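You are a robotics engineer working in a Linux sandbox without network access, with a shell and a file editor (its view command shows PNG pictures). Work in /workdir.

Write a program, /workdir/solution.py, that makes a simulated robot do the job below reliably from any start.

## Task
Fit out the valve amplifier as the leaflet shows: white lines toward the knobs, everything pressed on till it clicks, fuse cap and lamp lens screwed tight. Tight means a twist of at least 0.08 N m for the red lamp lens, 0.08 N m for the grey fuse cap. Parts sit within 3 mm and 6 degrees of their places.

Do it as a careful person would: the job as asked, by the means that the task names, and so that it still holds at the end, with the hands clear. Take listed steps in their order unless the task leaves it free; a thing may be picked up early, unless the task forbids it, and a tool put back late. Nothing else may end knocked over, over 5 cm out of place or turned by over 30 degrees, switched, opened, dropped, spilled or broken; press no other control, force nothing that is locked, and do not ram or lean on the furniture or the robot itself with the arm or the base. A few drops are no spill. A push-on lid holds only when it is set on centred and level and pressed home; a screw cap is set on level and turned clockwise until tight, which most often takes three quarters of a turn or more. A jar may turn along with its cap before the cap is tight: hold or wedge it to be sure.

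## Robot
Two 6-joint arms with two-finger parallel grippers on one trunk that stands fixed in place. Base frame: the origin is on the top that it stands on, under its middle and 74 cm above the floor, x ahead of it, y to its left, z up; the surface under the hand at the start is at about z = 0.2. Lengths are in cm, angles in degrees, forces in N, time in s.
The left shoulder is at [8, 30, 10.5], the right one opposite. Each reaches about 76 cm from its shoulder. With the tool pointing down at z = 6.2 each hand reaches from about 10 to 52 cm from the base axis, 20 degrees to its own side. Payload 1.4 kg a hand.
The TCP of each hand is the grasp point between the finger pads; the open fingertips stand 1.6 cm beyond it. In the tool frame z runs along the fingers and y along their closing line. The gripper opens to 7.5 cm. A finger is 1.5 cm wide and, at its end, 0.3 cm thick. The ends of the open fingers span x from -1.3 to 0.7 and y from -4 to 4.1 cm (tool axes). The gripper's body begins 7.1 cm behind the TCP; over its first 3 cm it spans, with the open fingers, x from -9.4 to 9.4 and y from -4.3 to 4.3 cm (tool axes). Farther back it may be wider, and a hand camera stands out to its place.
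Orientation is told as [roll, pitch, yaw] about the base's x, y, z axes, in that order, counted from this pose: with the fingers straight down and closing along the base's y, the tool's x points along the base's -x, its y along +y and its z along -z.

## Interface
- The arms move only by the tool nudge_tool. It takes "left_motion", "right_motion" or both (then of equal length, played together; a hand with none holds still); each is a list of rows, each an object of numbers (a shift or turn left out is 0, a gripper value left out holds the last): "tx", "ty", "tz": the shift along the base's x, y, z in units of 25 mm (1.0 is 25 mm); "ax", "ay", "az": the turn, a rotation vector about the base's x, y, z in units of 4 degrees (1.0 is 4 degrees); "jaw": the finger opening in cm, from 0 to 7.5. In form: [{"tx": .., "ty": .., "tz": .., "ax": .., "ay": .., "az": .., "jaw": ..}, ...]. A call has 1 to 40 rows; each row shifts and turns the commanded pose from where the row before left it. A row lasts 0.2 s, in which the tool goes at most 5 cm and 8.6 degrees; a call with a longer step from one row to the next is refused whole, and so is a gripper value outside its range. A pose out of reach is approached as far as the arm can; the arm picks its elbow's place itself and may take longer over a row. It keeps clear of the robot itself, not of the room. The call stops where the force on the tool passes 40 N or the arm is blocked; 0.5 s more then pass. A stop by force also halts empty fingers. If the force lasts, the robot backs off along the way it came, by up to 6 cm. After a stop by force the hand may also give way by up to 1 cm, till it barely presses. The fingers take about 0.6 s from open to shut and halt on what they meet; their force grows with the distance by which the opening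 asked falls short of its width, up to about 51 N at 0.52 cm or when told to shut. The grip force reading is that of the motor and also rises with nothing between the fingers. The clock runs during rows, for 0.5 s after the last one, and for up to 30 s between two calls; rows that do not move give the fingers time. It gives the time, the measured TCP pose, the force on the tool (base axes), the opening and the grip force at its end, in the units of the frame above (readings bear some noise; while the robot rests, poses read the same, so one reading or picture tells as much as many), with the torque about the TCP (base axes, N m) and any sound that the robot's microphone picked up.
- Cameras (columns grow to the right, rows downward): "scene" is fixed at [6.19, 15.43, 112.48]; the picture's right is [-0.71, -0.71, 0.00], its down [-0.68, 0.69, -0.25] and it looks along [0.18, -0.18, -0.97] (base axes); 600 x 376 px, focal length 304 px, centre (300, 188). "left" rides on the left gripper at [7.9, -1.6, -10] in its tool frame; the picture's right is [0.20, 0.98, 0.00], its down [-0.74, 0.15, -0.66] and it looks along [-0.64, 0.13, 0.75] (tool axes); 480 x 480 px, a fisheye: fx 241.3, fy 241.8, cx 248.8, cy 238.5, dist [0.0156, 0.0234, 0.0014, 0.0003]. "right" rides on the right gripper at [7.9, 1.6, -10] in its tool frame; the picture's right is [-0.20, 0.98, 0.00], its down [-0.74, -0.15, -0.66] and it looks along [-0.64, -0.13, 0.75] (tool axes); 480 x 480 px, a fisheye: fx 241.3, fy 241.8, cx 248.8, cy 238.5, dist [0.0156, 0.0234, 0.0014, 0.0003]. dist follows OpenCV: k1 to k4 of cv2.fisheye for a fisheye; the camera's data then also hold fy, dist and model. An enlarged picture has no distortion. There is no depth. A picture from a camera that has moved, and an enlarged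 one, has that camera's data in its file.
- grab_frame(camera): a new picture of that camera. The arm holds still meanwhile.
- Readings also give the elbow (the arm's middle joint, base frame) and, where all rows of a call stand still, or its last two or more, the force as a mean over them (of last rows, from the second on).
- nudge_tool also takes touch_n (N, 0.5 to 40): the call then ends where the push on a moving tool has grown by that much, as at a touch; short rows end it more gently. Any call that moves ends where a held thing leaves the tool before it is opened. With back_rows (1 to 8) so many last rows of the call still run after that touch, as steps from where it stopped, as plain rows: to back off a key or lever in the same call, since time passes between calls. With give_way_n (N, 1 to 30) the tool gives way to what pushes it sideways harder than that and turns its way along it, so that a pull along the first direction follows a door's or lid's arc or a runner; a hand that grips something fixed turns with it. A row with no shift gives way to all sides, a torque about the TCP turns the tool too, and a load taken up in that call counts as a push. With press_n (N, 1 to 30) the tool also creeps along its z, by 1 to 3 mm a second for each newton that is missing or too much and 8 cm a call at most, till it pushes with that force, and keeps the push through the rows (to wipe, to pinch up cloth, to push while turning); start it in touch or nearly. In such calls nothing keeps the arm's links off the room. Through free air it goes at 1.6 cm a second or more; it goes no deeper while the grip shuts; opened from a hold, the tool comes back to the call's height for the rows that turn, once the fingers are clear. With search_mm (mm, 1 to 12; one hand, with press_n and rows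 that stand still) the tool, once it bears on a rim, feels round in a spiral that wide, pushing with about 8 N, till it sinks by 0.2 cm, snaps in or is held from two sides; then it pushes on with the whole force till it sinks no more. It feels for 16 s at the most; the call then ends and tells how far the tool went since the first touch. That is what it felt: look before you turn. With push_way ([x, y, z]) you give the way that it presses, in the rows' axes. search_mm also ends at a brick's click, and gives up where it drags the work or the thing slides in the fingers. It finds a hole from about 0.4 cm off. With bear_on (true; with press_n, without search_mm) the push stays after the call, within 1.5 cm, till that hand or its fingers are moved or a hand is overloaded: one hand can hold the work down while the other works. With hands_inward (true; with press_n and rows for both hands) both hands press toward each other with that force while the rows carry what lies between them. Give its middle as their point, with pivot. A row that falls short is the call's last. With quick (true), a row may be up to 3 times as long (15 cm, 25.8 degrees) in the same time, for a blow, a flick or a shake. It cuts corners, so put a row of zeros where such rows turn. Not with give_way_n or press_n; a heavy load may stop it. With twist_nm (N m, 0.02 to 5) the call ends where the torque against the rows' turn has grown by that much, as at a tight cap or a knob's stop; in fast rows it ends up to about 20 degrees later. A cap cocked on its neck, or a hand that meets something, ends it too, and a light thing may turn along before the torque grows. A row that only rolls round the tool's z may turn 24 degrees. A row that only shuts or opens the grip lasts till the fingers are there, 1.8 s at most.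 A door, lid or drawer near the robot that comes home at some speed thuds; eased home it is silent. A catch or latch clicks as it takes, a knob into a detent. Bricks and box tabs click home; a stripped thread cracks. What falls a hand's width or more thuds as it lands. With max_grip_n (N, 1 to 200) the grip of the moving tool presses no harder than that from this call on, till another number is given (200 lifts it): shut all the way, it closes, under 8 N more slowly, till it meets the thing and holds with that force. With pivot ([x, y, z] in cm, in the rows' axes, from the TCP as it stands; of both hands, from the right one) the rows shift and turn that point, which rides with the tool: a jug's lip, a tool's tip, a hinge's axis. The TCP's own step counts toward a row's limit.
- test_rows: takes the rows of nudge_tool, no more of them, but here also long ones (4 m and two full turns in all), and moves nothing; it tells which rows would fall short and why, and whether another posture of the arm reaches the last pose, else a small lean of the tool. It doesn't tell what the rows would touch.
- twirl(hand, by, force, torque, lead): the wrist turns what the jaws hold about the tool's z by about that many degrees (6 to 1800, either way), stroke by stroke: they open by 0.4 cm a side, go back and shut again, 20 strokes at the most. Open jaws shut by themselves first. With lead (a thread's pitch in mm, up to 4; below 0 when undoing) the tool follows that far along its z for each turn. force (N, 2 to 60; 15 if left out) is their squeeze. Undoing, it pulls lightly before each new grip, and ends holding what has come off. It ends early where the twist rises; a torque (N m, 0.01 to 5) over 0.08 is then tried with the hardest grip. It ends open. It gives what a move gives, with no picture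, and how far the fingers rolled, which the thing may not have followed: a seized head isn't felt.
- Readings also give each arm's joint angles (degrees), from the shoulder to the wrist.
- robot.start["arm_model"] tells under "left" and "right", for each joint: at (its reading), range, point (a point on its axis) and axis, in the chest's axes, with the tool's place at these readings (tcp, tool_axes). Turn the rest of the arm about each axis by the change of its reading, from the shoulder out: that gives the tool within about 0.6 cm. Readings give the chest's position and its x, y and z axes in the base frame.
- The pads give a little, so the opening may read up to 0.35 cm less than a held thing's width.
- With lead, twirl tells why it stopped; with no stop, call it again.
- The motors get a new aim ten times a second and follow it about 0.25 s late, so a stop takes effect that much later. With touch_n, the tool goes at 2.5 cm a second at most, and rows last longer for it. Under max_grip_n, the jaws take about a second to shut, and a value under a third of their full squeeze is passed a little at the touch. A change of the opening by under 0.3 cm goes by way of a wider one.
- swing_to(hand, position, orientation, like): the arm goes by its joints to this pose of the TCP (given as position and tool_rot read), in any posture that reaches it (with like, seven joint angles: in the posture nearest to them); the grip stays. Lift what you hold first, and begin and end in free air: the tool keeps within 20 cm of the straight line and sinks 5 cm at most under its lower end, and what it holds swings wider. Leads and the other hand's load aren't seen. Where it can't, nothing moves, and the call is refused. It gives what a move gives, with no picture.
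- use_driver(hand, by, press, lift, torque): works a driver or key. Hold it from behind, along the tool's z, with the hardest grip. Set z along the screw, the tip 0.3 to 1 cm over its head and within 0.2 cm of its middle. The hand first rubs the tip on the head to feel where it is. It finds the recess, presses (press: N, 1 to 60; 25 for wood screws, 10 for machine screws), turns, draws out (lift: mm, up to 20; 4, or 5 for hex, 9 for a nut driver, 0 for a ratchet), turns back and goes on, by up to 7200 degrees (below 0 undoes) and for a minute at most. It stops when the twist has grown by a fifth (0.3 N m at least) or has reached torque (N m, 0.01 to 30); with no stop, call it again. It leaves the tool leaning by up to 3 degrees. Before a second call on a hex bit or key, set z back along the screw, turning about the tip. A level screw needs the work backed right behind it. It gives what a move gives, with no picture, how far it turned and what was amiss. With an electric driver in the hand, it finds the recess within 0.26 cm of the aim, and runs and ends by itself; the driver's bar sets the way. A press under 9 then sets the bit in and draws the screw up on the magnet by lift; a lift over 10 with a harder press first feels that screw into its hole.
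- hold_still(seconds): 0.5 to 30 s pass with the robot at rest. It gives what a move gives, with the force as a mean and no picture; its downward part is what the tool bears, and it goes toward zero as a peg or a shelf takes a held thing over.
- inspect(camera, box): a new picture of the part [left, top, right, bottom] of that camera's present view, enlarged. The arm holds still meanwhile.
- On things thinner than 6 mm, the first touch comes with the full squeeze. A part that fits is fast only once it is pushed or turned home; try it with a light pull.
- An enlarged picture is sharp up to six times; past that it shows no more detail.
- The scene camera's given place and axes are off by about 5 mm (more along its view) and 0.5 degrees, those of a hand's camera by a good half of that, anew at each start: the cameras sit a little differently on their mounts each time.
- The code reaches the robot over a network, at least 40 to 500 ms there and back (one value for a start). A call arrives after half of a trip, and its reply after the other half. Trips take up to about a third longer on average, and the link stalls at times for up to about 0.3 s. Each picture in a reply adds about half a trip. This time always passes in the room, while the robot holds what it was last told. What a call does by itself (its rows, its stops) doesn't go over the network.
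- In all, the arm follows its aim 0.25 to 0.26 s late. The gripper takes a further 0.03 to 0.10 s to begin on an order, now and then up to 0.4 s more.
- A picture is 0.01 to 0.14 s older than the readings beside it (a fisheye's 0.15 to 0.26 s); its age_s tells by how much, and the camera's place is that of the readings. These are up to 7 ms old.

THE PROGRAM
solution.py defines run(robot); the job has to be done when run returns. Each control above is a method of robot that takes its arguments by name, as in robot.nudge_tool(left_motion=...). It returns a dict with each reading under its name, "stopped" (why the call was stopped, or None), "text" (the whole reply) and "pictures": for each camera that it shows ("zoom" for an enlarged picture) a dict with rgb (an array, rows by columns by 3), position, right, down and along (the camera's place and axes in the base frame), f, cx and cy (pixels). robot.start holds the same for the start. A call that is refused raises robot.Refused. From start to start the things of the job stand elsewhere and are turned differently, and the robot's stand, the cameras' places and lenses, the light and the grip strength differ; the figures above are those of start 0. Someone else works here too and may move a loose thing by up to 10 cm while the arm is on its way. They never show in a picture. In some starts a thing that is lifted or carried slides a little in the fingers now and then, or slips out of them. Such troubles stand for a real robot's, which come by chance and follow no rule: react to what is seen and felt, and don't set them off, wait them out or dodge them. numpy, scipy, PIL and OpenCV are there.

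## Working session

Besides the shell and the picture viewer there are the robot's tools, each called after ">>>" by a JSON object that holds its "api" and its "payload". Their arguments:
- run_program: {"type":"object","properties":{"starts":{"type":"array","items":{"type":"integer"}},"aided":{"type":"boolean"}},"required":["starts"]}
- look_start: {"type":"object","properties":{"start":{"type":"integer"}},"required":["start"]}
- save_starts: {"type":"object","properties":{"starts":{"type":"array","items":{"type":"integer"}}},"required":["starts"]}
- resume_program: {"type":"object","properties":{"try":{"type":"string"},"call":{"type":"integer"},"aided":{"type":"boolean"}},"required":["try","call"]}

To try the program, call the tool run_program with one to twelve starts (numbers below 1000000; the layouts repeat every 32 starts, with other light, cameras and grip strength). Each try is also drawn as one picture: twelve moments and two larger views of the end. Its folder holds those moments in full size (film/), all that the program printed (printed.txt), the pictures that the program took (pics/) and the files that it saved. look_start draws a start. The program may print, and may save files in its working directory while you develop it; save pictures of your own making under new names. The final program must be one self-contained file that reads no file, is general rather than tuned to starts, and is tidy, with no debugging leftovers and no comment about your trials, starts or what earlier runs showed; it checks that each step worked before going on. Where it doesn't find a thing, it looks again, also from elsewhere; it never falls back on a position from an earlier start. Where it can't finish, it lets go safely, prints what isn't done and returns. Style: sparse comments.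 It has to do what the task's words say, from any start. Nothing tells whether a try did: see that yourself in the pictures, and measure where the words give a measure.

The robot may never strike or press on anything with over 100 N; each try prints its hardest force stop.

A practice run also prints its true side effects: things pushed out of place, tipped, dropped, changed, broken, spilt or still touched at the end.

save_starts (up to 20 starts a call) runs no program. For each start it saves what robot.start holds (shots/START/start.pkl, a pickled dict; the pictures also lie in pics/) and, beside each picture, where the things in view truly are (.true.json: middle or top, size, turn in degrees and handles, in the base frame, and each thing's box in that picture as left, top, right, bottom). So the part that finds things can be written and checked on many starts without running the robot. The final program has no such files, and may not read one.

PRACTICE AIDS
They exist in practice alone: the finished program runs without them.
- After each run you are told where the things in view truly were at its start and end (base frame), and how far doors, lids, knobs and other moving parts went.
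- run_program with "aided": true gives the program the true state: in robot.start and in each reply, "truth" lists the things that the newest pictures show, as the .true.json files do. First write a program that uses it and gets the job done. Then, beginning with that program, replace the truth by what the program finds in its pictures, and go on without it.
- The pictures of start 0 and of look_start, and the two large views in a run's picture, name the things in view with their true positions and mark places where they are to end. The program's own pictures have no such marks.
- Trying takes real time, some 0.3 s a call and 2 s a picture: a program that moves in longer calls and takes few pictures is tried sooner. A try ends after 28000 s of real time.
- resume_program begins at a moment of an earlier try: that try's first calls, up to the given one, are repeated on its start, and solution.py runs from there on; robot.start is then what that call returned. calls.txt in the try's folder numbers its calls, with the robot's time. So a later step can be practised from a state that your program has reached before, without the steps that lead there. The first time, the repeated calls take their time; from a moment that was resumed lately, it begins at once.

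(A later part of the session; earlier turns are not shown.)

View /workdir/pics/a.png

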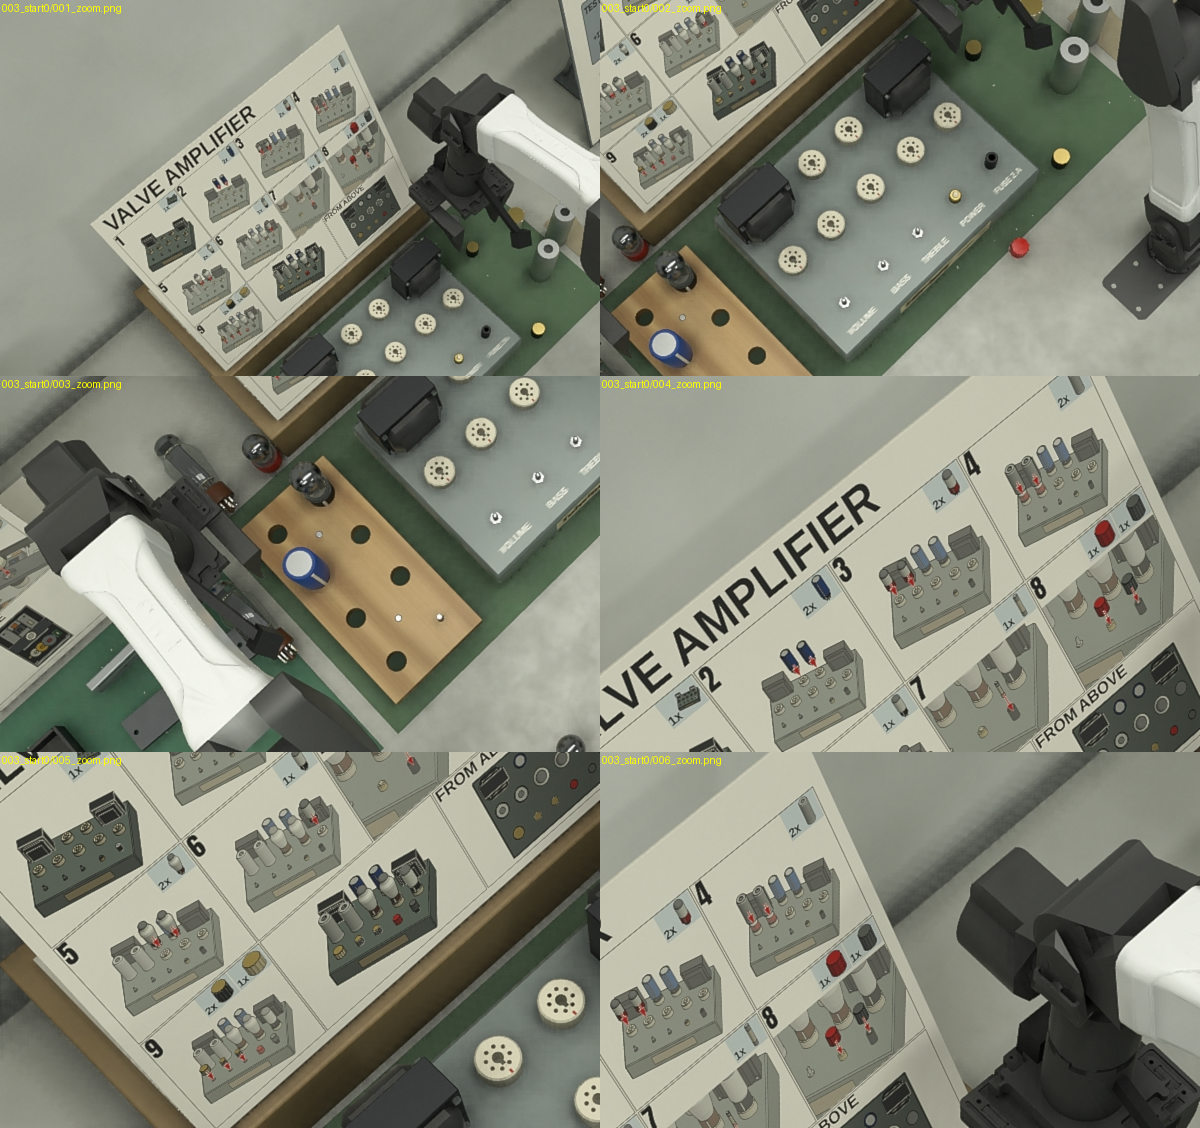

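```bash
cd /workdir; cat > solution.py <<'EOF'
import numpy as np, cv2
from PIL import Image
def run(robot):
    p0=robot.start["pictures"]["scene"]
    S=6
    big=np.zeros((376*S,600*S,3),np.uint8)
    def proj(P):
        d=np.array(P)-p0['position']; z=d@p0['along']
        return np.array([p0['cx']+p0['f']*(d@p0['right'])/z,p0['cy']+p0['f']*(d@p0['down'])/z])
    pts=np.array([proj(P) for P in ([15,30,0],[15,-25,0],[65,25,30],[65,-25,30],[50,30,0])])
    lo=np.clip(pts.min(0),0,[600,376]).astype(int);hi=np.clip(pts.max(0),0,[600,376]).astype(int)
    for y in range(lo[1],hi[1],60):
        for x in range(lo[0],hi[0],96):
            x=min(x,500);y=min(y,313)
            p=robot.inspect(camera="scene", box=[x,y,x+100,y+62.6667])["pictures"]["zoom"]
            s=p['f']/p0['f']
            M=np.array([[S/s,0,S*p0['cx']-p['cx']*S/s],[0,S/s,S*p0['cy']-p['cy']*S/s]])
            cv2.warpAffine(p['rgb'],M,(600*S,376*S),dst=big,borderMode=cv2.BORDER_TRANSPARENT)
    Image.fromarray(big[lo[1]*S:hi[1]*S,lo[0]*S:hi[0]*S]).save('big.png')
EOF
python3 - <<'EOF'
import json,glob,collections
for s in range(32):
    T={}
    for f in glob.glob(f'shots/{s}/pics/*.true.json'):
        for t in json.load(open(f))['things']:
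            T[(t['name'],tuple(t['centre']))]=t
    print(s, '; '.join(f"{''.join(w[0] for w in k[0].split())}{list(k[1])}t{t.get('tilt')}" for k,t in sorted(T.items()) if any(w in k[0] for w in ('valve','fuse','can','knob','lens'))).replace(' ',''))
names=collections.Counter()
for f in glob.glob('shots/*/pics/*.true.json'):
    for t in json.load(open(f))['things']: names[(t['name'],tuple(t.get('size',())))]+=1
print(names)
EOF
```

```text
0 bbv[39.1,29.9,2.1]t84;bbv[55.9,23.9,2.0]t84;bck[40.5,-40.6,1.2]t0;bcc[38.2,21.9,5.0]t0;bcc[51.7,32.7,4.5]t0;gfc[47.2,-32.2,1.3]t0;rll[19.3,-16.1,1.0]t5;sc[30.7,-36.5,4.4]t0;sc[33.2,-43.3,4.4]t0;sbk[23.6,-28.0,1.2]t0;sbk[41.6,-31.0,1.2]t0;srv[6.1,15.2,3.9]t0;srv[51.8,17.1,3.9]t0;tbv[44.6,15.5,5.6]t0
1 bbv[38.2,10.5,6.4]t0;bbv[51.9,18.9,2.0]t84;bck[34.8,-51.8,1.2]t0;bcc[45.7,22.5,2.7]t66;bcc[58.0,14.1,1.7]t90;gfc[49.9,-41.1,1.3]t0;rll[24.0,-43.5,1.1]t0;sc[33.6,-34.2,4.4]t0;sc[52.8,-51.7,4.3]t0;sbk[28.0,-37.8,1.2]t0;sbk[44.6,-41.2,1.2]t0;srv[16.4,-8.3,3.9]t0;srv[37.9,21.7,2.6]t63;tbv[23.5,24.8,1.8]t90
2 bbv[34.4,33.1,2.0]t84;bbv[49.7,32.6,2.0]t85;bck[41.9,-35.1,1.2]t0;bcc[4.5,16.5,4.5]t0;bcc[21.6,37.4,1.9]t90;gfc[19.3,-11.5,1.2]t5;rll[34.1,-22.6,1.1]t0;sc[13.2,-17.8,4.3]t0;sc[40.0,-23.4,4.4]t0;sbk[49.3,-14.9,1.2]t0;sbk[51.3,-35.0,1.1]t5;srv[10.9,-4.4,3.9]t0;srv[60.5,27.0,3.9]t0;tbv[44.6,20.5,5.6]t0;wcf[25.4,20.5,1.8]t0
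3 bbv[13.0,6.6,2.0]t83;bbv[58.9,20.8,2.0]t84;bck[44.3,-56.0,1.0]t0;bcc[38.2,16.9,5.0]t0;bcc[39.3,24.6,4.6]t0;gfc[43.9,-39.4,1.3]t0;rll[14.8,-27.9,1.0]t0;sc[13.1,-38.0,4.3]t0;sc[49.8,-40.5,4.4]t0;sbk[10.5,-12.6,1.0]t0;sbk[35.0,-41.2,1.2]t0;srv[15.0,15.5,3.9]t0;srv[33.0,24.9,4.1]t0;tbv[53.3,12.3,1.7]t90
4 bbv[33.4,22.9,2.0]t84;bbv[38.2,10.5,6.4]t0;bck[29.9,-34.0,1.2]t0;bcc[12.4,10.8,4.5]t0;bcc[12.7,21.2,4.5]t0;gfc[16.1,-11.0,1.2]t0;rll[46.9,-52.3,1.0]t0;sc[20.5,-42.3,4.4]t0;sc[41.2,-53.0,4.3]t0;sbk[41.6,-33.9,1.2]t0;sbk[49.4,-28.3,1.2]t0;srv[16.9,-0.4,3.9]t0;srv[17.8,15.1,3.9]t0;tbv[55.0,21.0,1.6]t90;wcf[25.4,10.5,1.8]t0
5 bbv[44.0,46.2,2.1]t84;bbv[50.5,37.1,2.0]t84;bck[40.6,-24.8,1.2]t0;bcc[17.7,-2.1,4.5]t0;bcc[33.3,42.9,1.9]t90;gfc[22.6,-22.9,1.3]t0;rll[34.6,-32.0,1.1]t0;sc[9.3,-10.2,4.3]t0;sc[57.4,-25.0,4.3]t0;sbk[11.4,-15.5,1.0]t0;sbk[32.0,-20.3,1.2]t0;srv[9.8,14.3,3.9]t0;srv[15.8,9.9,3.9]t0;tbv[27.3,40.3,1.8]t90;wcf[25.4,25.5,1.8]t0
6 bbv[44.6,6.9,6.4]t0;bbv[54.2,9.2,2.0]t84;bck[36.1,-52.3,1.2]t0;bcc[5.6,-11.7,4.5]t0;bcc[16.6,-13.6,4.5]t0;gfc[48.7,-50.2,1.3]t0;rll[13.0,-54.5,1.0]t0;sc[29.5,-63.3,4.4]t0;sc[57.2,-60.1,4.3]t0;sbk[13.1,-23.9,1.0]t0;sbk[14.3,-35.2,1.0]t0;srv[12.8,0.1,3.9]t0;srv[30.9,12.5,3.9]t0;tbv[44.1,12.9,1.6]t90
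7 bbv[38.2,20.5,6.4]t0;bbv[41.8,34.6,2.1]t84;bck[40.6,-39.1,1.0]t0;bcc[17.7,34.0,4.5]t0;bcc[32.2,15.7,4.7]t13;gfc[24.1,-26.1,1.3]t0;rll[58.8,-29.0,1.0]t0;sc[34.0,-32.9,4.4]t0;sc[45.4,-32.4,4.4]t0;sbk[25.5,-38.7,1.2]t0;sbk[44.8,-24.3,1.2]t0;srv[32.2,32.5,3.9]t0;srv[51.7,32.1,3.9]t0;tbv[9.6,14.0,1.6]t90;wcf[25.4,20.5,1.8]t0
8 bbv[43.2,34.5,2.5]t95;bbv[44.6,26.9,6.4]t0;bck[29.1,-22.5,1.2]t0;bcc[12.7,11.2,4.5]t0;bcc[31.8,20.5,5.0]t0;gfc[18.5,-10.5,1.2]t0;rll[18.8,-20.9,1.0]t0;sc[21.8,-31.7,4.4]t0;sc[59.6,-30.3,4.3]t0;sbk[11.2,-12.3,1.0]t0;sbk[39.7,-30.6,1.2]t0;srv[35.2,34.2,4.1]t0;srv[53.2,22.1,3.9]t0;tbv[28.1,38.1,1.8]t90;wcf[25.4,20.5,1.8]t0
9 bbv[38.4,12.4,2.0]t85;bbv[59.9,11.0,2.0]t84;bck[34.0,-50.7,1.2]t0;bcc[12.2,0.6,4.5]t0;bcc[31.8,0.5,5.0]t0;gfc[41.0,-53.0,1.3]t0;rll[27.0,-53.4,1.1]t0;sc[17.1,-32.7,4.3]t0;sc[40.5,-63.5,4.3]t0;sbk[38.5,-43.9,1.2]t0;sbk[43.9,-48.2,1.2]t0;srv[11.0,-5.6,3.9]t0;srv[25.6,7.0,4.5]t0;tbv[15.4,-21.6,1.6]t90
10 bbv[36.8,39.6,2.1]t82;bbv[54.6,33.7,2.0]t84;bck[42.9,-23.9,1.2]t0;bcc[16.3,3.6,4.5]t0;bcc[17.4,33.5,4.5]t0;gfc[29.2,-16.3,1.3]t0;rll[8.2,-0.5,1.0]t0;sc[26.2,-28.9,4.4]t0;sc[56.0,-30.6,4.3]t0;sbk[20.1,-20.6,1.2]t0;sbk[35.0,-25.1,1.2]t0;srv[24.7,38.0,1.5]t91;srv[31.9,32.0,4.5]t0;tbv[16.6,24.7,1.7]t88;wcf[25.4,25.5,1.8]t0
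11 bbv[15.4,28.4,2.0]t84;bbv[43.6,27.8,2.0]t84;bck[34.3,-27.4,1.2]t0;bcc[17.3,-7.3,4.5]t0;bcc[20.6,19.6,4.6]t0;gfc[40.2,-32.8,1.3]t0;rll[34.1,-41.8,1.1]t0;sc[14.6,-28.0,4.3]t0;sc[41.9,-40.8,4.4]t0;sbk[32.9,-34.7,1.2]t0;srv[35.7,29.3,4.1]t0;srv[54.8,22.8,3.9]t0;tbv[9.5,12.6,1.6]t90
12 bbv[8.9,13.9,2.0]t84;bbv[38.2,20.5,6.4]t0;bck[40.1,-31.5,1.2]t0;bcc[18.2,10.6,4.5]t0;bcc[25.3,31.8,4.6]t0;gfc[40.0,-22.8,1.3]t0;rll[11.7,0.1,1.0]t0;sc[27.3,-26.3,4.4]t0;sc[41.3,-45.3,4.3]t0;sbk[20.2,-24.8,1.2]t0;sbk[35.0,-25.6,1.2]t0;srv[31.7,36.1,4.1]t0;srv[42.3,35.1,1.6]t90;tbv[54.2,25.9,1.6]t90;wcf[25.4,20.5,1.8]t0
13 bbv[50.4,14.6,2.0]t85;bbv[54.5,3.7,2.0]t84;bck[17.5,-37.1,1.0]t0;bcc[11.7,8.1,4.5]t0;bcc[31.8,0.5,5.0]t0;gfc[38.4,-50.6,1.3]t0;rll[26.7,-48.7,1.1]t0;sc[35.3,-63.2,4.4]t0;sc[40.5,-42.3,4.4]t0;sbk[18.3,-51.4,1.0]t0;sbk[49.8,-60.0,1.0]t0;srv[38.0,15.3,1.7]t94;srv[42.7,14.1,1.6]t91;tbv[44.6,0.5,5.6]t0
14 bbv[18.2,8.4,2.0]t85;bbv[46.5,22.6,2.0]t85;bck[25.8,-48.5,1.2]t0;bcc[17.8,-9.0,4.5]t0;bcc[28.9,26.3,1.9]t90;gfc[18.8,-30.6,1.2]t0;rll[43.4,-41.2,1.1]t0;sc[19.0,-24.7,4.4]t3;sc[30.0,-54.7,4.4]t0;sbk[14.1,-41.0,1.0]t0;sbk[35.3,-36.1,1.2]t0;srv[15.1,-0.5,3.9]t0;srv[37.8,28.2,2.4]t90;tbv[16.9,22.5,1.6]t90
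15 bbv[16.3,-2.7,2.0]t84;bbv[41.7,14.1,2.0]t85;bck[43.2,-60.5,1.0]t0;bcc[11.3,0.9,4.5]t0;bcc[31.5,15.8,1.9]t90;gfc[37.0,-56.2,1.3]t0;rll[13.1,-39.7,1.0]t0;sc[25.3,-50.8,4.4]t0;sc[43.4,-44.8,4.4]t0;sbk[25.1,-44.2,1.2]t0;sbk[48.4,-46.4,1.2]t0;srv[35.3,12.1,2.5]t65;srv[58.1,4.8,3.9]t0;tbv[44.6,0.5,5.6]t0
16 bbv[36.8,35.3,2.1]t84;bbv[52.7,26.7,2.0]t84;bck[65.2,-33.6,1.0]t0;bcc[16.9,18.0,1.7]t91;bcc[31.8,20.5,5.0]t0;gfc[32.2,-23.5,1.3]t0;rll[17.1,-13.7,1.0]t0;sc[17.0,-24.5,4.3]t0;sc[34.3,-37.1,4.4]t0;sbk[37.4,-27.6,1.2]t0;sbk[48.3,-28.8,1.2]t0;srv[15.5,-1.0,3.9]t0;srv[53.4,34.0,3.9]t0;tbv[28.0,35.4,1.8]t90;wcf[25.4,20.5,1.8]t0
17 bbv[12.9,9.3,2.0]t84;bbv[44.7,22.0,6.4]t0;bck[30.0,-36.6,1.2]t0;bcc[16.6,20.5,4.5]t0;bcc[46.6,30.6,1.9]t90;gfc[49.6,-41.7,1.3]t0;rll[19.2,-34.7,1.0]t5;sc[22.4,-43.3,4.4]t0;sc[51.4,-34.5,4.4]t3;sbk[15.4,-13.2,1.0]t0;sbk[32.3,-29.0,1.2]t0;srv[14.2,-5.4,3.9]t0;srv[31.8,30.5,4.1]t0;tbv[44.6,15.5,5.6]t0;wcf[25.4,15.5,1.8]t0
18 bbv[40.5,34.9,2.1]t84;bbv[55.2,25.9,2.0]t84;bck[50.0,-36.4,1.2]t0;bcc[11.9,13.1,4.5]t0;bcc[31.2,34.9,1.9]t91;gfc[31.5,-42.5,1.3]t0;rll[49.5,-2.0,1.1]t0;sc[28.6,-25.7,4.4]t0;sc[46.8,-29.0,4.4]t0;sbk[37.3,-22.4,1.2]t0;sbk[40.3,-27.2,1.2]t0;srv[11.4,19.6,3.9]t0;srv[18.5,0.1,3.9]t0;tbv[53.2,32.3,1.6]t90;wcf[25.4,20.5,1.8]t0
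19 bbv[18.7,-7.0,2.0]t84;bbv[53.1,5.0,2.0]t85;bck[40.6,-56.1,1.2]t0;bcc[15.0,1.9,4.5]t0;bcc[37.9,15.2,1.9]t91;gfc[23.4,-45.9,1.3]t0;rll[18.6,-20.3,1.0]t0;sc[14.8,-46.8,4.3]t0;sc[56.0,-51.2,4.3]t0;sbk[29.9,-52.1,1.2]t0;sbk[50.5,-57.2,1.1]t6;srv[25.4,6.9,4.5]t0;srv[43.5,13.3,3.9]t0;tbv[15.8,15.6,1.6]t90
20 bbv[38.2,20.5,6.4]t0;bbv[54.9,26.7,2.0]t84;bck[37.1,-23.4,1.2]t0;bcc[11.1,12.1,1.7]t90;bcc[21.9,32.4,4.5]t0;gfc[13.9,-1.5,1.2]t0;sc[29.3,-23.5,4.4]t0;sc[42.9,-24.3,4.4]t0;sbk[44.0,-41.7,1.0]t0;sbk[52.8,-30.2,1.0]t0;srv[17.4,12.7,3.9]t0;srv[18.6,6.5,3.9]t0;tbv[31.7,15.5,5.2]t14;wcf[25.4,20.5,1.8]t0
21 bbv[44.6,21.9,6.4]t0;bbv[52.6,19.4,2.3]t95;bck[43.6,-35.0,1.2]t0;bcc[17.9,26.5,4.5]t0;bcc[62.3,28.2,4.5]t0;gfc[20.2,-15.7,1.3]t0;rll[25.6,-32.2,1.1]t0;sc[15.0,-23.5,4.3]t0;sc[33.6,-31.0,4.4]t0;sbk[22.0,-37.8,1.2]t0;sbk[26.3,-26.7,1.2]t0;srv[7.0,9.1,1.5]t91;srv[15.2,11.5,1.5]t91;tbv[15.3,3.6,1.6]t90;wcf[25.4,15.5,1.8]t0
22 bbv[38.2,-9.5,6.4]t0;bbv[51.0,5.7,2.0]t84;bck[17.9,-42.6,1.0]t0;bcc[16.4,-11.4,1.7]t90;bcc[31.9,3.3,4.5]t0;gfc[11.5,-50.3,1.2]t0;rll[39.9,-61.9,1.1]t0;sc[26.2,-55.4,4.4]t0;sc[46.6,-61.2,4.4]t0;sbk[17.9,-49.2,1.0]t0;sbk[20.4,-68.6,1.2]t0;srv[8.5,-9.9,3.9]t0;srv[25.4,-3.1,4.5]t0;tbv[17.9,-21.6,1.7]t88
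23 
24 bbv[38.2,25.5,6.4]t0;bbv[56.1,35.6,2.0]t84;bck[3.6,-10.9,1.0]t0;bcc[5.7,13.2,4.5]t0;bcc[32.0,40.0,4.6]t0;gfc[13.5,6.9,1.2]t0;rll[32.4,-22.9,1.1]t0;sc[8.3,-4.2,4.3]t0;sbk[16.8,-8.8,1.0]t0;sbk[39.3,-18.0,1.2]t0;srv[15.9,13.8,3.9]t0;srv[62.6,37.7,3.9]t0;tbv[44.6,25.5,5.6]t0;wcf[25.4,25.5,1.8]t0
25 bbv[10.9,2.6,2.0]t84;bbv[38.2,20.5,6.4]t0;bck[44.2,-43.1,1.0]t0;bcc[14.6,27.6,4.5]t0;bcc[55.8,25.3,4.5]t0;gfc[44.6,-28.8,1.3]t0;rll[18.7,-27.4,1.0]t0;sc[17.6,-10.8,4.3]t0;sc[18.0,-19.9,4.3]t2;sbk[25.8,-21.6,1.2]t0;sbk[41.0,-36.3,1.2]t0;srv[17.7,2.9,3.9]t0;srv[31.0,34.8,4.1]t0;tbv[54.4,34.5,1.6]t90;wcf[25.4,20.5,1.8]t0
26 bbv[51.0,25.6,2.0]t84;bbv[53.9,21.8,2.0]t84;bck[38.0,-33.3,1.2]t0;bcc[14.9,-17.3,4.5]t0;bcc[44.6,10.6,5.0]t0;gfc[23.3,-33.1,1.3]t0;rll[42.0,-43.7,1.1]t0;sc[28.2,-41.6,4.4]t0;sc[43.2,-52.8,4.3]t0;sbk[31.8,-36.0,1.2]t0;sbk[46.9,-41.1,1.2]t0;srv[9.7,12.3,1.5]t91;srv[11.3,-4.4,3.9]t0;tbv[35.0,24.5,1.8]t90
27 bbv[13.2,-5.8,2.0]t84;bbv[38.2,0.5,6.4]t0;bck[19.2,-57.1,1.1]t5;bcc[14.9,12.9,4.5]t0;bcc[19.0,3.8,4.5]t0;gfc[33.4,-51.4,1.3]t0;rll[23.4,-43.3,1.1]t0;sc[17.0,-35.6,4.3]t0;sc[42.3,-46.9,4.4]t0;sbk[20.9,-49.1,1.2]t0;sbk[56.9,-50.6,1.0]t0;srv[16.7,-21.2,3.9]t0;srv[30.2,15.9,1.6]t91;tbv[53.5,9.6,1.7]t88
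28 bbv[38.2,15.5,6.4]t0;bbv[43.3,27.7,2.0]t84;bck[33.1,-35.0,1.2]t0;bcc[14.3,24.9,4.5]t0;bcc[55.9,23.7,1.7]t90;gfc[18.6,-5.2,1.2]t0;rll[40.5,-38.2,1.1]t0;sc[14.3,-12.4,4.3]t0;sc[20.7,-36.7,4.4]t0;sbk[23.2,-31.2,1.2]t0;sbk[48.4,-41.4,1.2]t0;srv[9.5,16.4,3.9]t0;srv[55.7,32.4,1.5]t91;tbv[11.3,11.8,1.6]t90;wcf[25.4,15.5,1.8]t0
29 bbv[37.7,32.4,2.0]t85;bbv[38.2,20.5,6.4]t0;bck[38.5,-35.6,1.2]t0;bcc[29.3,32.4,4.5]t0;bcc[52.7,23.0,4.5]t0;gfc[50.3,-29.7,1.3]t0;rll[13.2,1.7,1.0]t0;sc[13.1,-16.4,4.3]t0;sc[31.4,-27.1,4.4]t0;sbk[37.6,-29.2,1.2]t0;sbk[55.1,-33.7,1.0]t0;srv[7.4,3.0,3.9]t0;srv[18.9,-2.8,3.9]t0;tbv[57.7,38.1,1.7]t90;wcf[25.4,20.5,1.8]t0
30 bbv[11.5,-8.7,2.0]t84;bbv[59.0,24.0,2.0]t84;bck[57.3,-43.4,1.0]t0;bcc[8.0,11.4,4.5]t0;bcc[36.1,26.5,4.6]t0;gfc[33.6,-48.1,1.3]t7;rll[26.9,-35.3,1.1]t0;sc[17.3,-29.7,4.3]t0;sc[49.0,-42.8,4.4]t0;sbk[14.5,-23.8,1.0]t0;sbk[15.9,-17.9,1.0]t0;srv[19.2,23.4,3.9]t0;srv[20.7,7.1,4.1]t0;tbv[44.6,10.5,5.6]t0
31 bbv[34.8,24.8,2.1]t84;bbv[38.2,10.5,6.4]t0;bck[42.9,-44.0,1.2]t0;bcc[17.6,-4.4,4.5]t0;bcc[19.4,11.0,4.5]t0;gfc[14.5,-24.9,1.2]t0;rll[45.7,-51.0,1.0]t0;sc[35.4,-42.4,4.4]t0;sc[45.3,-36.1,4.4]t0;sbk[29.3,-33.0,1.2]t0;sbk[29.4,-40.1,1.2]t0;srv[6.8,21.0,5.0]t5;srv[55.0,18.8,1.5]t91;tbv[4.4,11.8,1.6]t90
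Counter({('blue can capacitor', (3.5, 3.5, 8.9)): 186, ('small red valve', (3.0, 3.0, 7.8)): 186, ('big brown valve', (4.4, 4.4, 11.6)): 186, ('screening can', (3.8, 3.8, 8.5)): 183, ('small black knob', (2.2, 2.2, 2.0)): 183, ('tall black valve', (3.3, 3.3, 10.0)): 93, ('grey fuse cap', (2.2, 2.2, 2.3)): 93, ('big cream knob', (3.2, 3.2, 2.0)): 93, ('red lamp lens', (2.3, 2.3, 1.9)): 90, ('clamp bridge', (15.0, 3.8, 0.8)): 63, ('white cartridge fuse', (0.6, 0.6, 3.2)): 48, ('white disc clamp', (3.2, 3.2, 1.7)): 33, ('black test lead', ()): 21, ('front bezel', (14.0, 1.0, 2.8)): 18, ('white gear', (3.3, 3.2, 1.4)): 3, ('yellow gear', (3.7, 3.5, 1.4)): 3, ('amplifier chassis', (32.0, 23.0, 12.9)): 3, ('drive frame', (15.0, 21.4, 5.4)): 3})
```

>>> {"api": "run_program", "payload": {"starts": [8,3]}}

```text
start 8: the program ran to its end; ended at 3 s after 24 calls; force stops 0; side effects: none; picture: runs/004_start8/film.png
truly, at the start (base frame, cm): white cartridge fuse middle [25.4, 20.5, 1.8], turned 90.0 degrees; blue can capacitor middle [12.7, 11.2, 4.5], turned 15.0 degrees; blue can capacitor middle [31.8, 20.5, 5.0], turned -72.0 degrees; small red valve middle [53.2, 22.1, 3.9], turned 167.0 degrees; small red valve middle [35.2, 34.2, 4.1], turned -101.0 degrees; screening can middle [21.8, -31.7, 4.4], turned 157.0 degrees; screening can middle [59.6, -30.3, 4.3], turned -30.0 degrees; big brown valve middle [44.6, 26.9, 6.4], turned -78.0 degrees; big brown valve middle [43.2, 34.5, 2.5], turned 165.0 degrees; tall black valve middle [28.1, 38.1, 1.8], turned -7.0 degrees; grey fuse cap middle [18.5, -10.5, 1.2], turned 7.0 degrees; red lamp lens middle [18.8, -20.9, 1.0], turned -13.0 degrees; big cream knob middle [29.1, -22.5,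 1.2], turned 124.0 degrees; small black knob middle [39.7, -30.6, 1.2], turned 111.0 degrees; small black knob middle [11.2, -12.3, 1.0], turned -180.0 degrees; clamp bridge middle [39.1, 44.5, 0.6], turned -94.0 degrees
truly, at the end (base frame, cm): white cartridge fuse middle [25.4, 20.5, 1.8], turned 90.0 degrees; blue can capacitor middle [12.7, 11.2, 4.5], turned 15.0 degrees; blue can capacitor middle [31.8, 20.5, 5.0], turned -72.0 degrees; small red valve middle [53.2, 22.1, 3.9], turned 167.0 degrees; small red valve middle [35.2, 34.2, 4.1], turned -101.0 degrees; screening can middle [21.8, -31.7, 4.4], turned 157.0 degrees; screening can middle [59.6, -30.3, 4.3], turned -30.0 degrees; big brown valve middle [44.6, 26.9, 6.4], turned -78.0 degrees; big brown valve middle [43.2, 34.5, 2.5], turned 165.0 degrees; tall black valve middle [28.1, 38.1, 1.8], turned -7.0 degrees; grey fuse cap middle [18.5, -10.5, 1.2], turned 7.0 degrees; red lamp lens middle [18.8, -20.9, 1.0], turned -13.0 degrees; big cream knob middle [29.1, -22.5, 1.2], turned 124.0 degrees; small black knob middle [39.7, -30.6, 1.2], turned 111.0 degrees; small black knob middle [11.2, -12.3, 1.0], turned -180.0 degrees; clamp bridge middle [39.1, 44.5, 0.6], turned -94.0 degrees

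start 3: the program ran to its end; ended at 2 s after 15 calls; force stops 0; side effects: none; picture: runs/004_start3/film.png
truly, at the start (base frame, cm): blue can capacitor middle [38.2, 16.9, 5.0], turned -84.0 degrees; blue can capacitor middle [39.3, 24.6, 4.6], turned 31.0 degrees; small red valve middle [33.0, 24.9, 4.1], turned 31.0 degrees; small red valve middle [15.0, 15.5, 3.9], turned -95.0 degrees; screening can middle [13.1, -38.0, 4.3], turned -66.0 degrees; screening can middle [49.8, -40.5, 4.4], turned 7.0 degrees; big brown valve middle [58.9, 20.8, 2.0], turned 83.0 degrees; big brown valve middle [13.0, 6.6, 2.0], turned -4.0 degrees; tall black valve middle [53.3, 12.3, 1.7], turned 97.0 degrees; grey fuse cap middle [43.9, -39.4, 1.3], turned 149.0 degrees; red lamp lens middle [14.8, -27.9, 1.0], turned 11.0 degrees; big cream knob middle [44.3, -56.0, 1.0], turned -157.0 degrees; small black knob middle [10.5, -12.6, 1.0], turned 26.0 degrees; small black knob middle [35.0, -41.2, 1.2], turned 84.0 degrees; black test lead middle [20.1, -54.5, 0.4]; clamp bridge middle [39.0, 34.5, 0.6], turned -93.0 degrees
truly, at the end (base frame, cm): blue can capacitor middle [38.2, 16.9, 5.0], turned -84.0 degrees; blue can capacitor middle [39.3, 24.6, 4.6], turned 31.0 degrees; small red valve middle [33.0, 24.9, 4.1], turned 31.0 degrees; small red valve middle [15.0, 15.5, 3.9], turned -95.0 degrees; screening can middle [13.1, -38.0, 4.3], turned -66.0 degrees; screening can middle [49.8, -40.5, 4.4], turned 7.0 degrees; big brown valve middle [58.9, 20.8, 2.0], turned 83.0 degrees; big brown valve middle [13.0, 6.6, 2.0], turned -4.0 degrees; tall black valve middle [53.3, 12.3, 1.7], turned 97.0 degrees; grey fuse cap middle [43.9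, -39.4, 1.3], turned 149.0 degrees; red lamp lens middle [14.8, -27.9, 1.0], turned 11.0 degrees; big cream knob middle [44.3, -56.0, 1.0], turned -157.0 degrees; small black knob middle [10.5, -12.6, 1.0], turned 26.0 degrees; small black knob middle [35.0, -41.2, 1.2], turned 84.0 degrees; black test lead middle [20.1, -54.5, 0.4]; clamp bridge middle [39.0, 34.5, 0.6], turned -93.0 degrees
```

View /workdir/runs/004_start8/big.png

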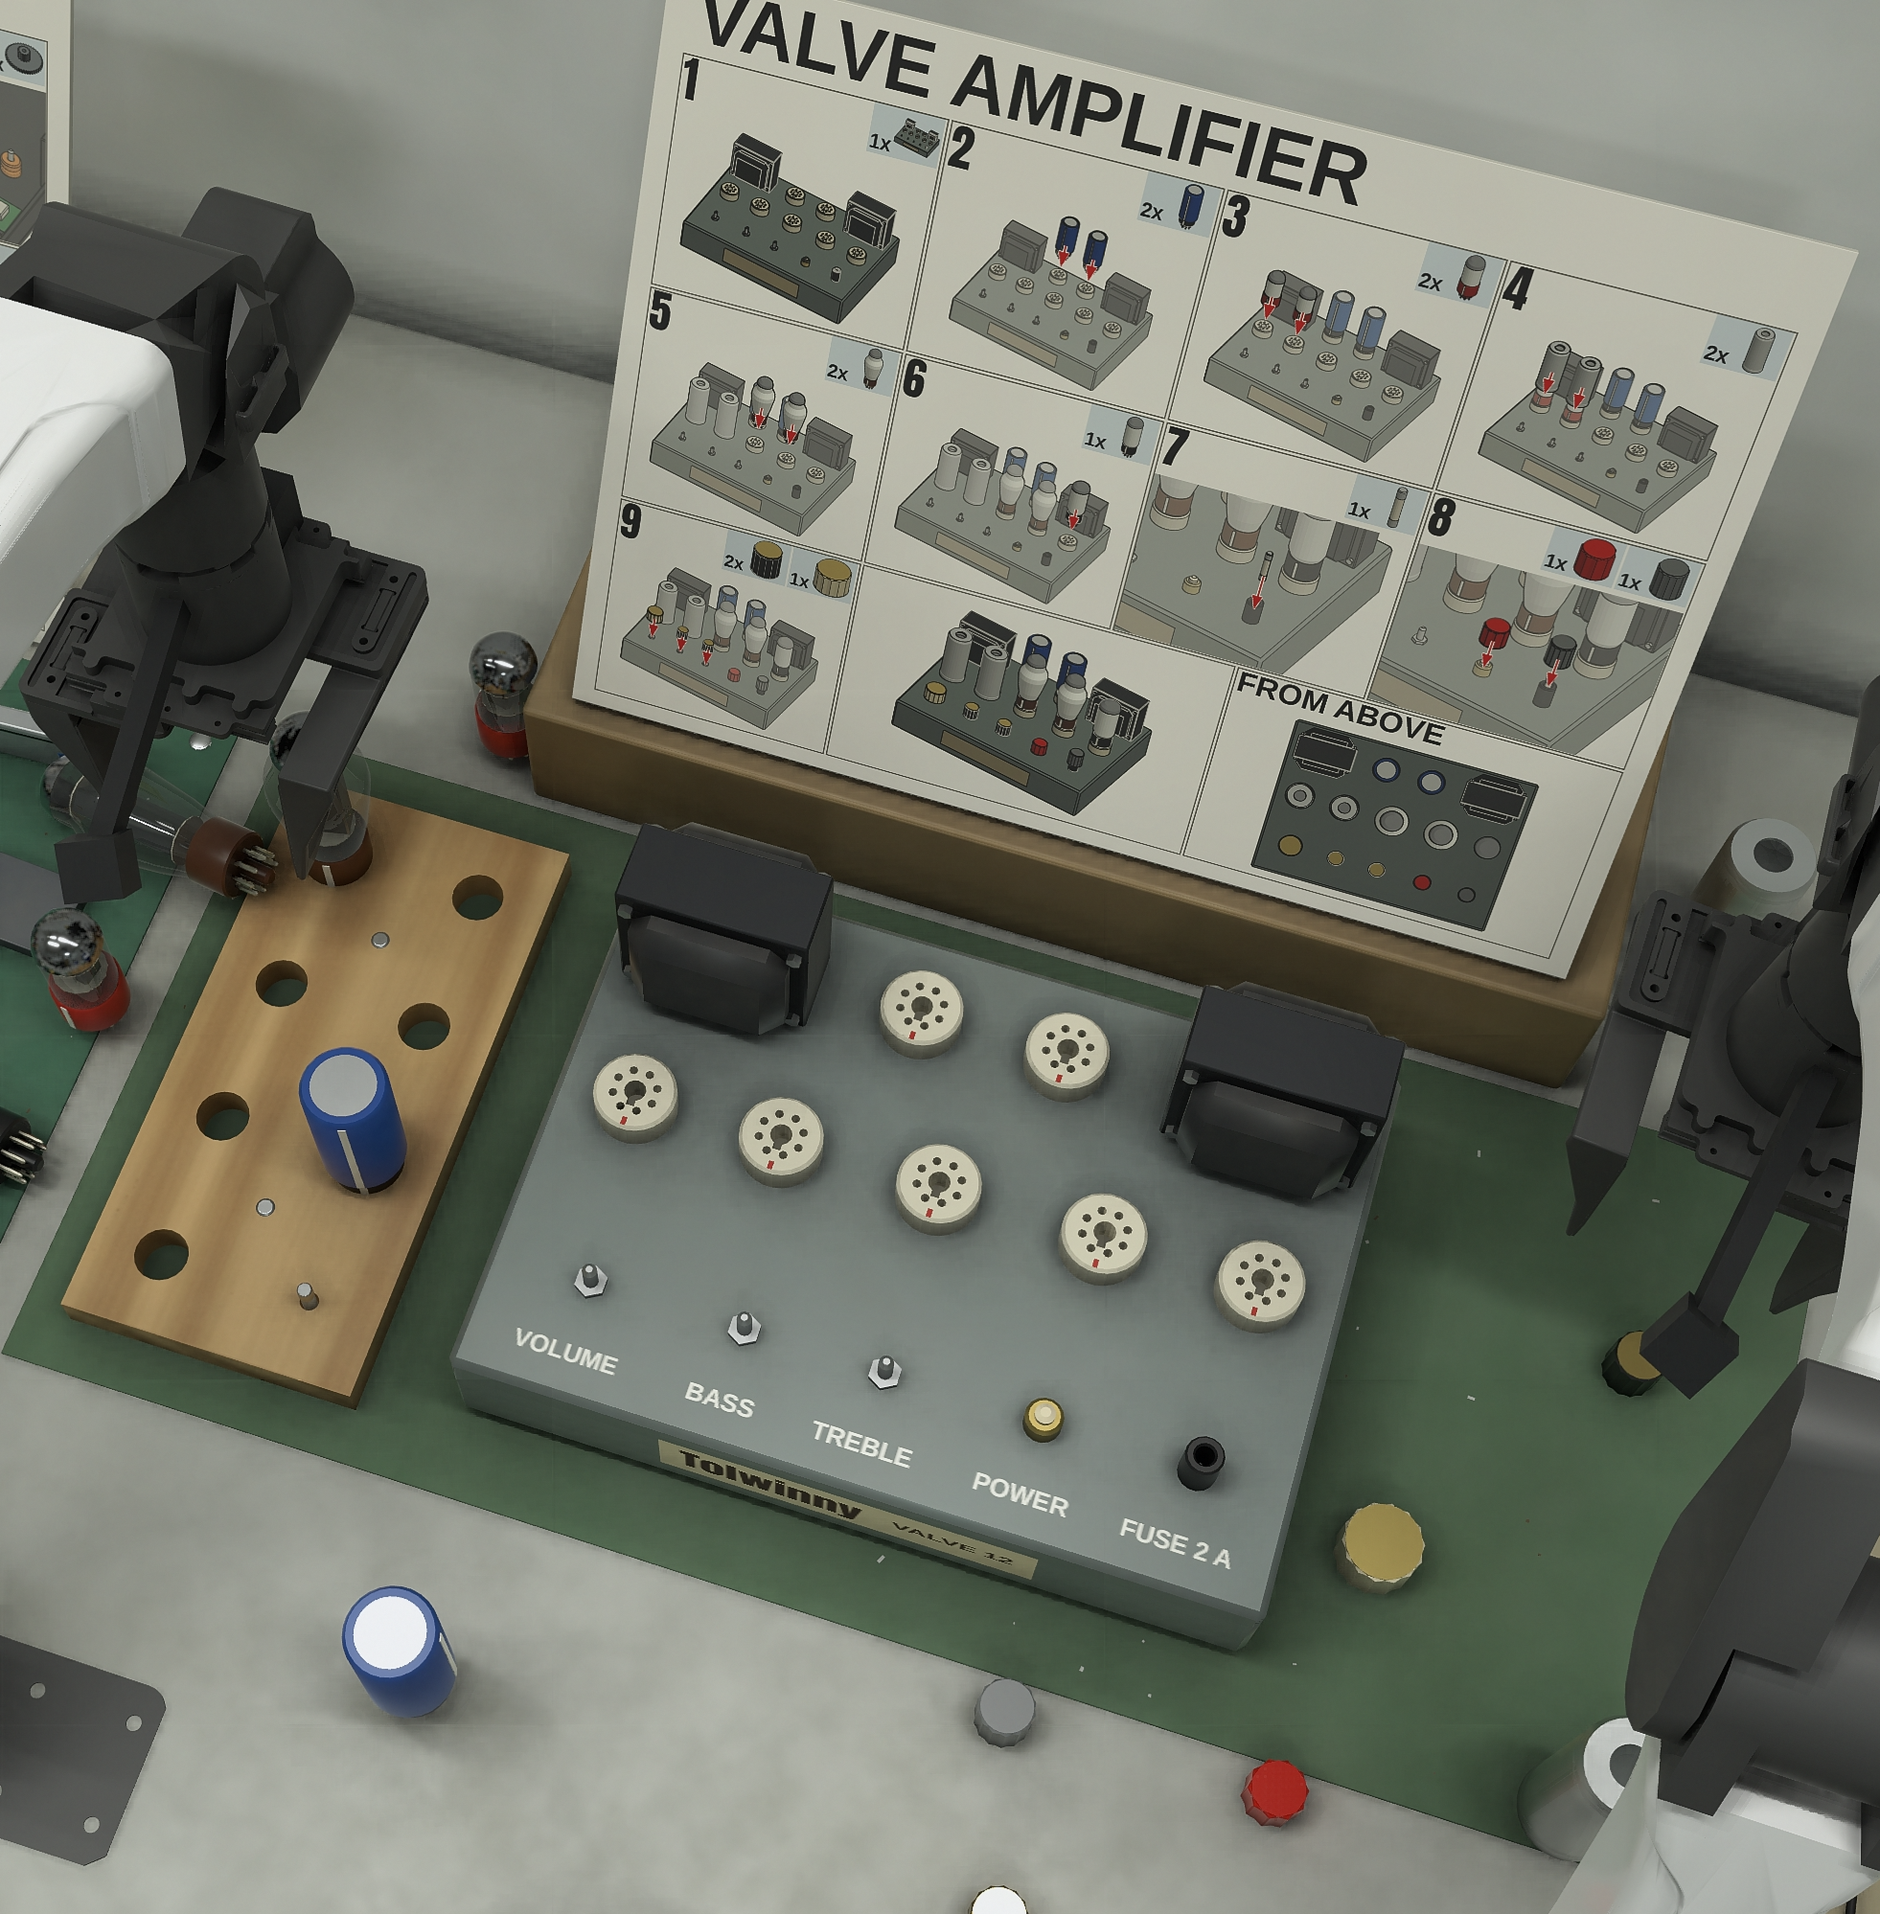

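```bash
cd /workdir; grep -l "amplifier chassis" shots/*/pics/*.true.json | head; python3 - <<'EOF'
import json,glob,pickle,numpy as np
for f in glob.glob('shots/*/pics/000_scene.true.json'):
    for t in json.load(open(f))['things']:
        if 'chassis' in t['name'] : print(f,t)
for s in range(32):
    if s==23: continue
    d=pickle.load(open(f'shots/{s}/start.pkl','rb'))
    p=d['pictures']['scene'];l=d['pictures']['left']
    print(s,p['position'],p['f'],p['rgb'].shape,p.get('dist'),'|',l['f'],l['cx'],l['cy'],l['rgb'].shape,l['model'],d['left_position'],d['right_position'],d['chest position'])
for s in (0,5):
  d=pickle.load(open(f'shots/{s}/start.pkl','rb'))
  for h in ('left','right'):
    m=d['arm_model'][h];P=np.array(m['point']);print(h,m['at'],np.linalg.norm(P[3]-P[1]),np.linalg.norm(P[4]-P[3]), np.degrees(np.arctan2(np.hypot(*(P[3]-P[1])[:2]),(P[3]-P[1])[2])),np.degrees(np.arctan2(np.hypot(*(P[4]-P[3])[:2]),(P[4]-P[3])[2])))
EOF
```

```text
shots/22/pics/000_left.true.json
shots/22/pics/000_right.true.json
shots/22/pics/000_scene.true.json
shots/22/pics/000_scene.true.json {'name': 'amplifier chassis', 'centre': [35.0, -32.5, 6.6], 'size': [32.0, 23.0, 12.9], 'yaw': -90.0, 'tilt': 0, 'foot_top_z': [0.2, 13.1], 'box': [288, 100, 403, 191]}
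0 [  6.19  15.43 112.48] 304.4 (376, 600, 3) None | 241.3 248.8 238.5 (480, 480, 3) fisheye [39.9, 29.33, 11.64] [39.95, -29.3, 12.31] [-0.01, -0.0, 10.52]
1 [-11.73  31.49  92.05] 338.4 (376, 600, 3) None | 241.3 248.8 238.5 (480, 480, 3) fisheye [39.57, 29.23, 12.22] [21.25, -51.8, 12.45] [-0.0, -0.01, 10.52]
2 [ 11.77  -8.79 109.84] 386.7 (376, 600, 3) None | 241.3 248.8 238.5 (480, 480, 3) fisheye [39.99, 29.23, 11.93] [39.99, -29.2, 12.56] [0.01, -0.0, 10.5]
3 [  4.43  -1.96 108.83] 426.7 (376, 600, 3) None | 241.3 248.8 238.5 (480, 480, 3) fisheye [39.87, 29.26, 11.82] [21.92, -50.6, 12.58] [-0.02, 0.01, 10.51]
4 [  9.6  -36.55 110.05] 327.6 (376, 600, 3) None | 241.3 248.8 238.5 (480, 480, 3) fisheye [39.92, 29.23, 10.65] [30.86, -29.3, 12.57] [-0.0, -0.01, 10.49]
5 [ -1.84   4.79 115.63] 451.2 (376, 600, 3) None | 241.3 248.8 238.5 (480, 480, 3) fisheye [21.14, 51.02, 11.43] [39.98, -29.37, 12.24] [0.01, -0.0, 10.48]
6 [-10.42  39.39  89.61] 438.1 (376, 600, 3) None | 241.3 248.8 238.5 (480, 480, 3) fisheye [40.04, 29.3, 11.59] [21.09, -61.95, 12.57] [0.0, 0.0, 10.52]
7 [-6.61 98.16 98.9 ] 516.5 (376, 600, 3) None | 241.3 248.8 238.5 (480, 480, 3) fisheye [39.89, 29.18, 12.02] [39.87, -29.36, 12.54] [-0.02, -0.0, 10.5]
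8 [ -4.79  -8.03 106.77] 486.7 (376, 600, 3) None | 241.3 248.8 238.5 (480, 480, 3) fisheye [40.04, 29.12, 11.59] [40.01, -29.34, 12.24] [0.01, -0.01, 10.51]
9 [  3.92 -40.81 111.62] 445.7 (376, 600, 3) None | 241.3 248.8 238.5 (480, 480, 3) fisheye [39.98, 29.25, 11.71] [18.98, -62.24, 11.89] [0.01, 0.0, 10.5]
10 [  0.46 -10.8  111.19] 504.6 (376, 600, 3) None | 241.3 248.8 238.5 (480, 480, 3) fisheye [39.96, 29.13, 11.59] [39.98, -29.27, 12.31] [0.0, -0.01, 10.51]
11 [ -1.52  14.94 117.76] 359.9 (376, 600, 3) None | 241.3 248.8 238.5 (480, 480, 3) fisheye [39.96, 29.21, 11.82] [40.04, -29.34, 12.52] [-0.01, -0.01, 10.49]
12 [ 10.16  -6.15 110.37] 449.5 (376, 600, 3) None | 241.3 248.8 238.5 (480, 480, 3) fisheye [39.96, 29.16, 11.97] [40.09, -29.19, 12.56] [0.01, 0.01, 10.49]
13 [ 10.09 -20.99 113.87] 516.5 (376, 600, 3) None | 241.3 248.8 238.5 (480, 480, 3) fisheye [40.03, 29.32, 11.68] [18.63, -52.96, 12.1] [-0.01, -0.0, 10.5]
14 [ -0.33 -21.97 111.09] 413.1 (376, 600, 3) None | 241.3 248.8 238.5 (480, 480, 3) fisheye [40.0, 29.29, 11.83] [16.19, -54.27, 12.21] [-0.02, -0.01, 10.51]
15 [  8.12 -11.02 113.71] 492.5 (376, 600, 3) None | 241.3 248.8 238.5 (480, 480, 3) fisheye [39.98, 29.19, 11.53] [19.42, -61.69, 12.23] [-0.02, 0.0, 10.5]
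16 [ -2.31  11.51 115.27] 379.9 (376, 600, 3) None | 241.3 248.8 238.5 (480, 480, 3) fisheye [39.89, 29.2, 10.54] [39.99, -29.3, 12.35] [-0.0, 0.0, 10.5]
17 [ -8.7  -31.09 140.62] 516.5 (376, 600, 3) None | 241.3 248.8 238.5 (480, 480, 3) fisheye [40.02, 29.17, 11.48] [39.91, -29.31, 12.26] [-0.0, -0.0, 10.49]
18 [-11.22 -70.54 121.68] 516.5 (376, 600, 3) None | 241.3 248.8 238.5 (480, 480, 3) fisheye [39.89, 29.13, 12.02] [39.92, -29.36, 12.63] [-0.0, 0.0, 10.51]
19 [  8.69 -39.28 114.08] 458.0 (376, 600, 3) None | 241.3 248.8 238.5 (480, 480, 3) fisheye [39.92, 29.24, 11.59] [21.41, -61.63, 13.09] [-0.02, 0.0, 10.5]
20 [ -3.47  -2.94 105.93] 440.7 (376, 600, 3) None | 241.3 248.8 238.5 (480, 480, 3) fisheye [39.81, 29.21, 11.51] [39.96, -29.2, 12.18] [-0.0, -0.0, 10.51]
21 [ 11.51  15.53 108.73] 395.6 (376, 600, 3) None | 241.3 248.8 238.5 (480, 480, 3) fisheye [40.01, 29.17, 11.6] [39.95, -29.35, 12.33] [0.01, 0.0, 10.5]
22 [-17.38 -16.   148.43] 516.5 (376, 600, 3) None | 241.3 248.8 238.5 (480, 480, 3) fisheye [39.89, 29.27, 12.73] [41.75, -29.16, 14.69] [-0.01, 0.02, 10.5]
24 [  5.28 -16.12 114.59] 413.8 (376, 600, 3) None | 241.3 248.8 238.5 (480, 480, 3) fisheye [30.86, 29.26, 12.04] [39.97, -29.13, 12.25] [-0.01, 0.01, 10.5]
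25 [ -0.3   21.79 108.25] 404.6 (376, 600, 3) None | 241.3 248.8 238.5 (480, 480, 3) fisheye [39.98, 29.2, 12.88] [39.84, -29.3, 12.3] [-0.0, -0.01, 10.52]
26 [ -4.21 -22.82 147.53] 516.5 (376, 600, 3) None | 241.3 248.8 238.5 (480, 480, 3) fisheye [39.88, 29.31, 11.77] [30.67, -29.29, 12.42] [0.02, 0.0, 10.49]
27 [  3.4    6.18 112.09] 442.7 (376, 600, 3) None | 241.3 248.8 238.5 (480, 480, 3) fisheye [39.85, 29.27, 11.63] [18.13, -61.99, 11.74] [-0.0, 0.02, 10.5]
28 [ -5.48 -49.2  141.56] 516.5 (376, 600, 3) None | 241.3 248.8 238.5 (480, 480, 3) fisheye [39.94, 29.31, 11.68] [39.98, -29.27, 12.34] [0.0, -0.01, 10.49]
29 [  5.64  -1.5  114.85] 366.0 (376, 600, 3) None | 241.3 248.8 238.5 (480, 480, 3) fisheye [39.88, 29.11, 10.99] [39.94, -29.24, 13.23] [-0.0, 0.02, 10.49]
30 [ -6.78   1.4  145.28] 516.5 (376, 600, 3) None | 241.3 248.8 238.5 (480, 480, 3) fisheye [39.89, 29.14, 11.81] [30.75, -29.33, 12.43] [-0.03, -0.0, 10.49]
31 [ -9.1  -52.61 143.25] 516.5 (376, 600, 3) None | 241.3 248.8 238.5 (480, 480, 3) fisheye [39.93, 29.16, 11.98] [30.66, -29.27, 12.6] [-0.01, -0.01, 10.5]
left [0.56, 24.83, 0.0, 76.19, 78.89, 89.06, 0.92] 26.39810788674067 25.230271500719134 24.818662024683146 87.25113951362093
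right [0.54, 25.48, 0.0, 73.81, 81.06, 88.93, 0.94] 26.408470232105454 25.2173372900471 25.479312793049065 85.54222940315641
left [-47.02, 4.83, 0.0, 102.26, 74.5, 90.26, -46.11] 26.40365694368869 25.22431763199948 4.827297207327255 93.3409245968433
right [0.51, 25.53, 0.0, 73.88, 80.96, 89.07, 1.01] 26.40801582853206 25.223471212345064 25.527636080816073 85.6572276713158
```

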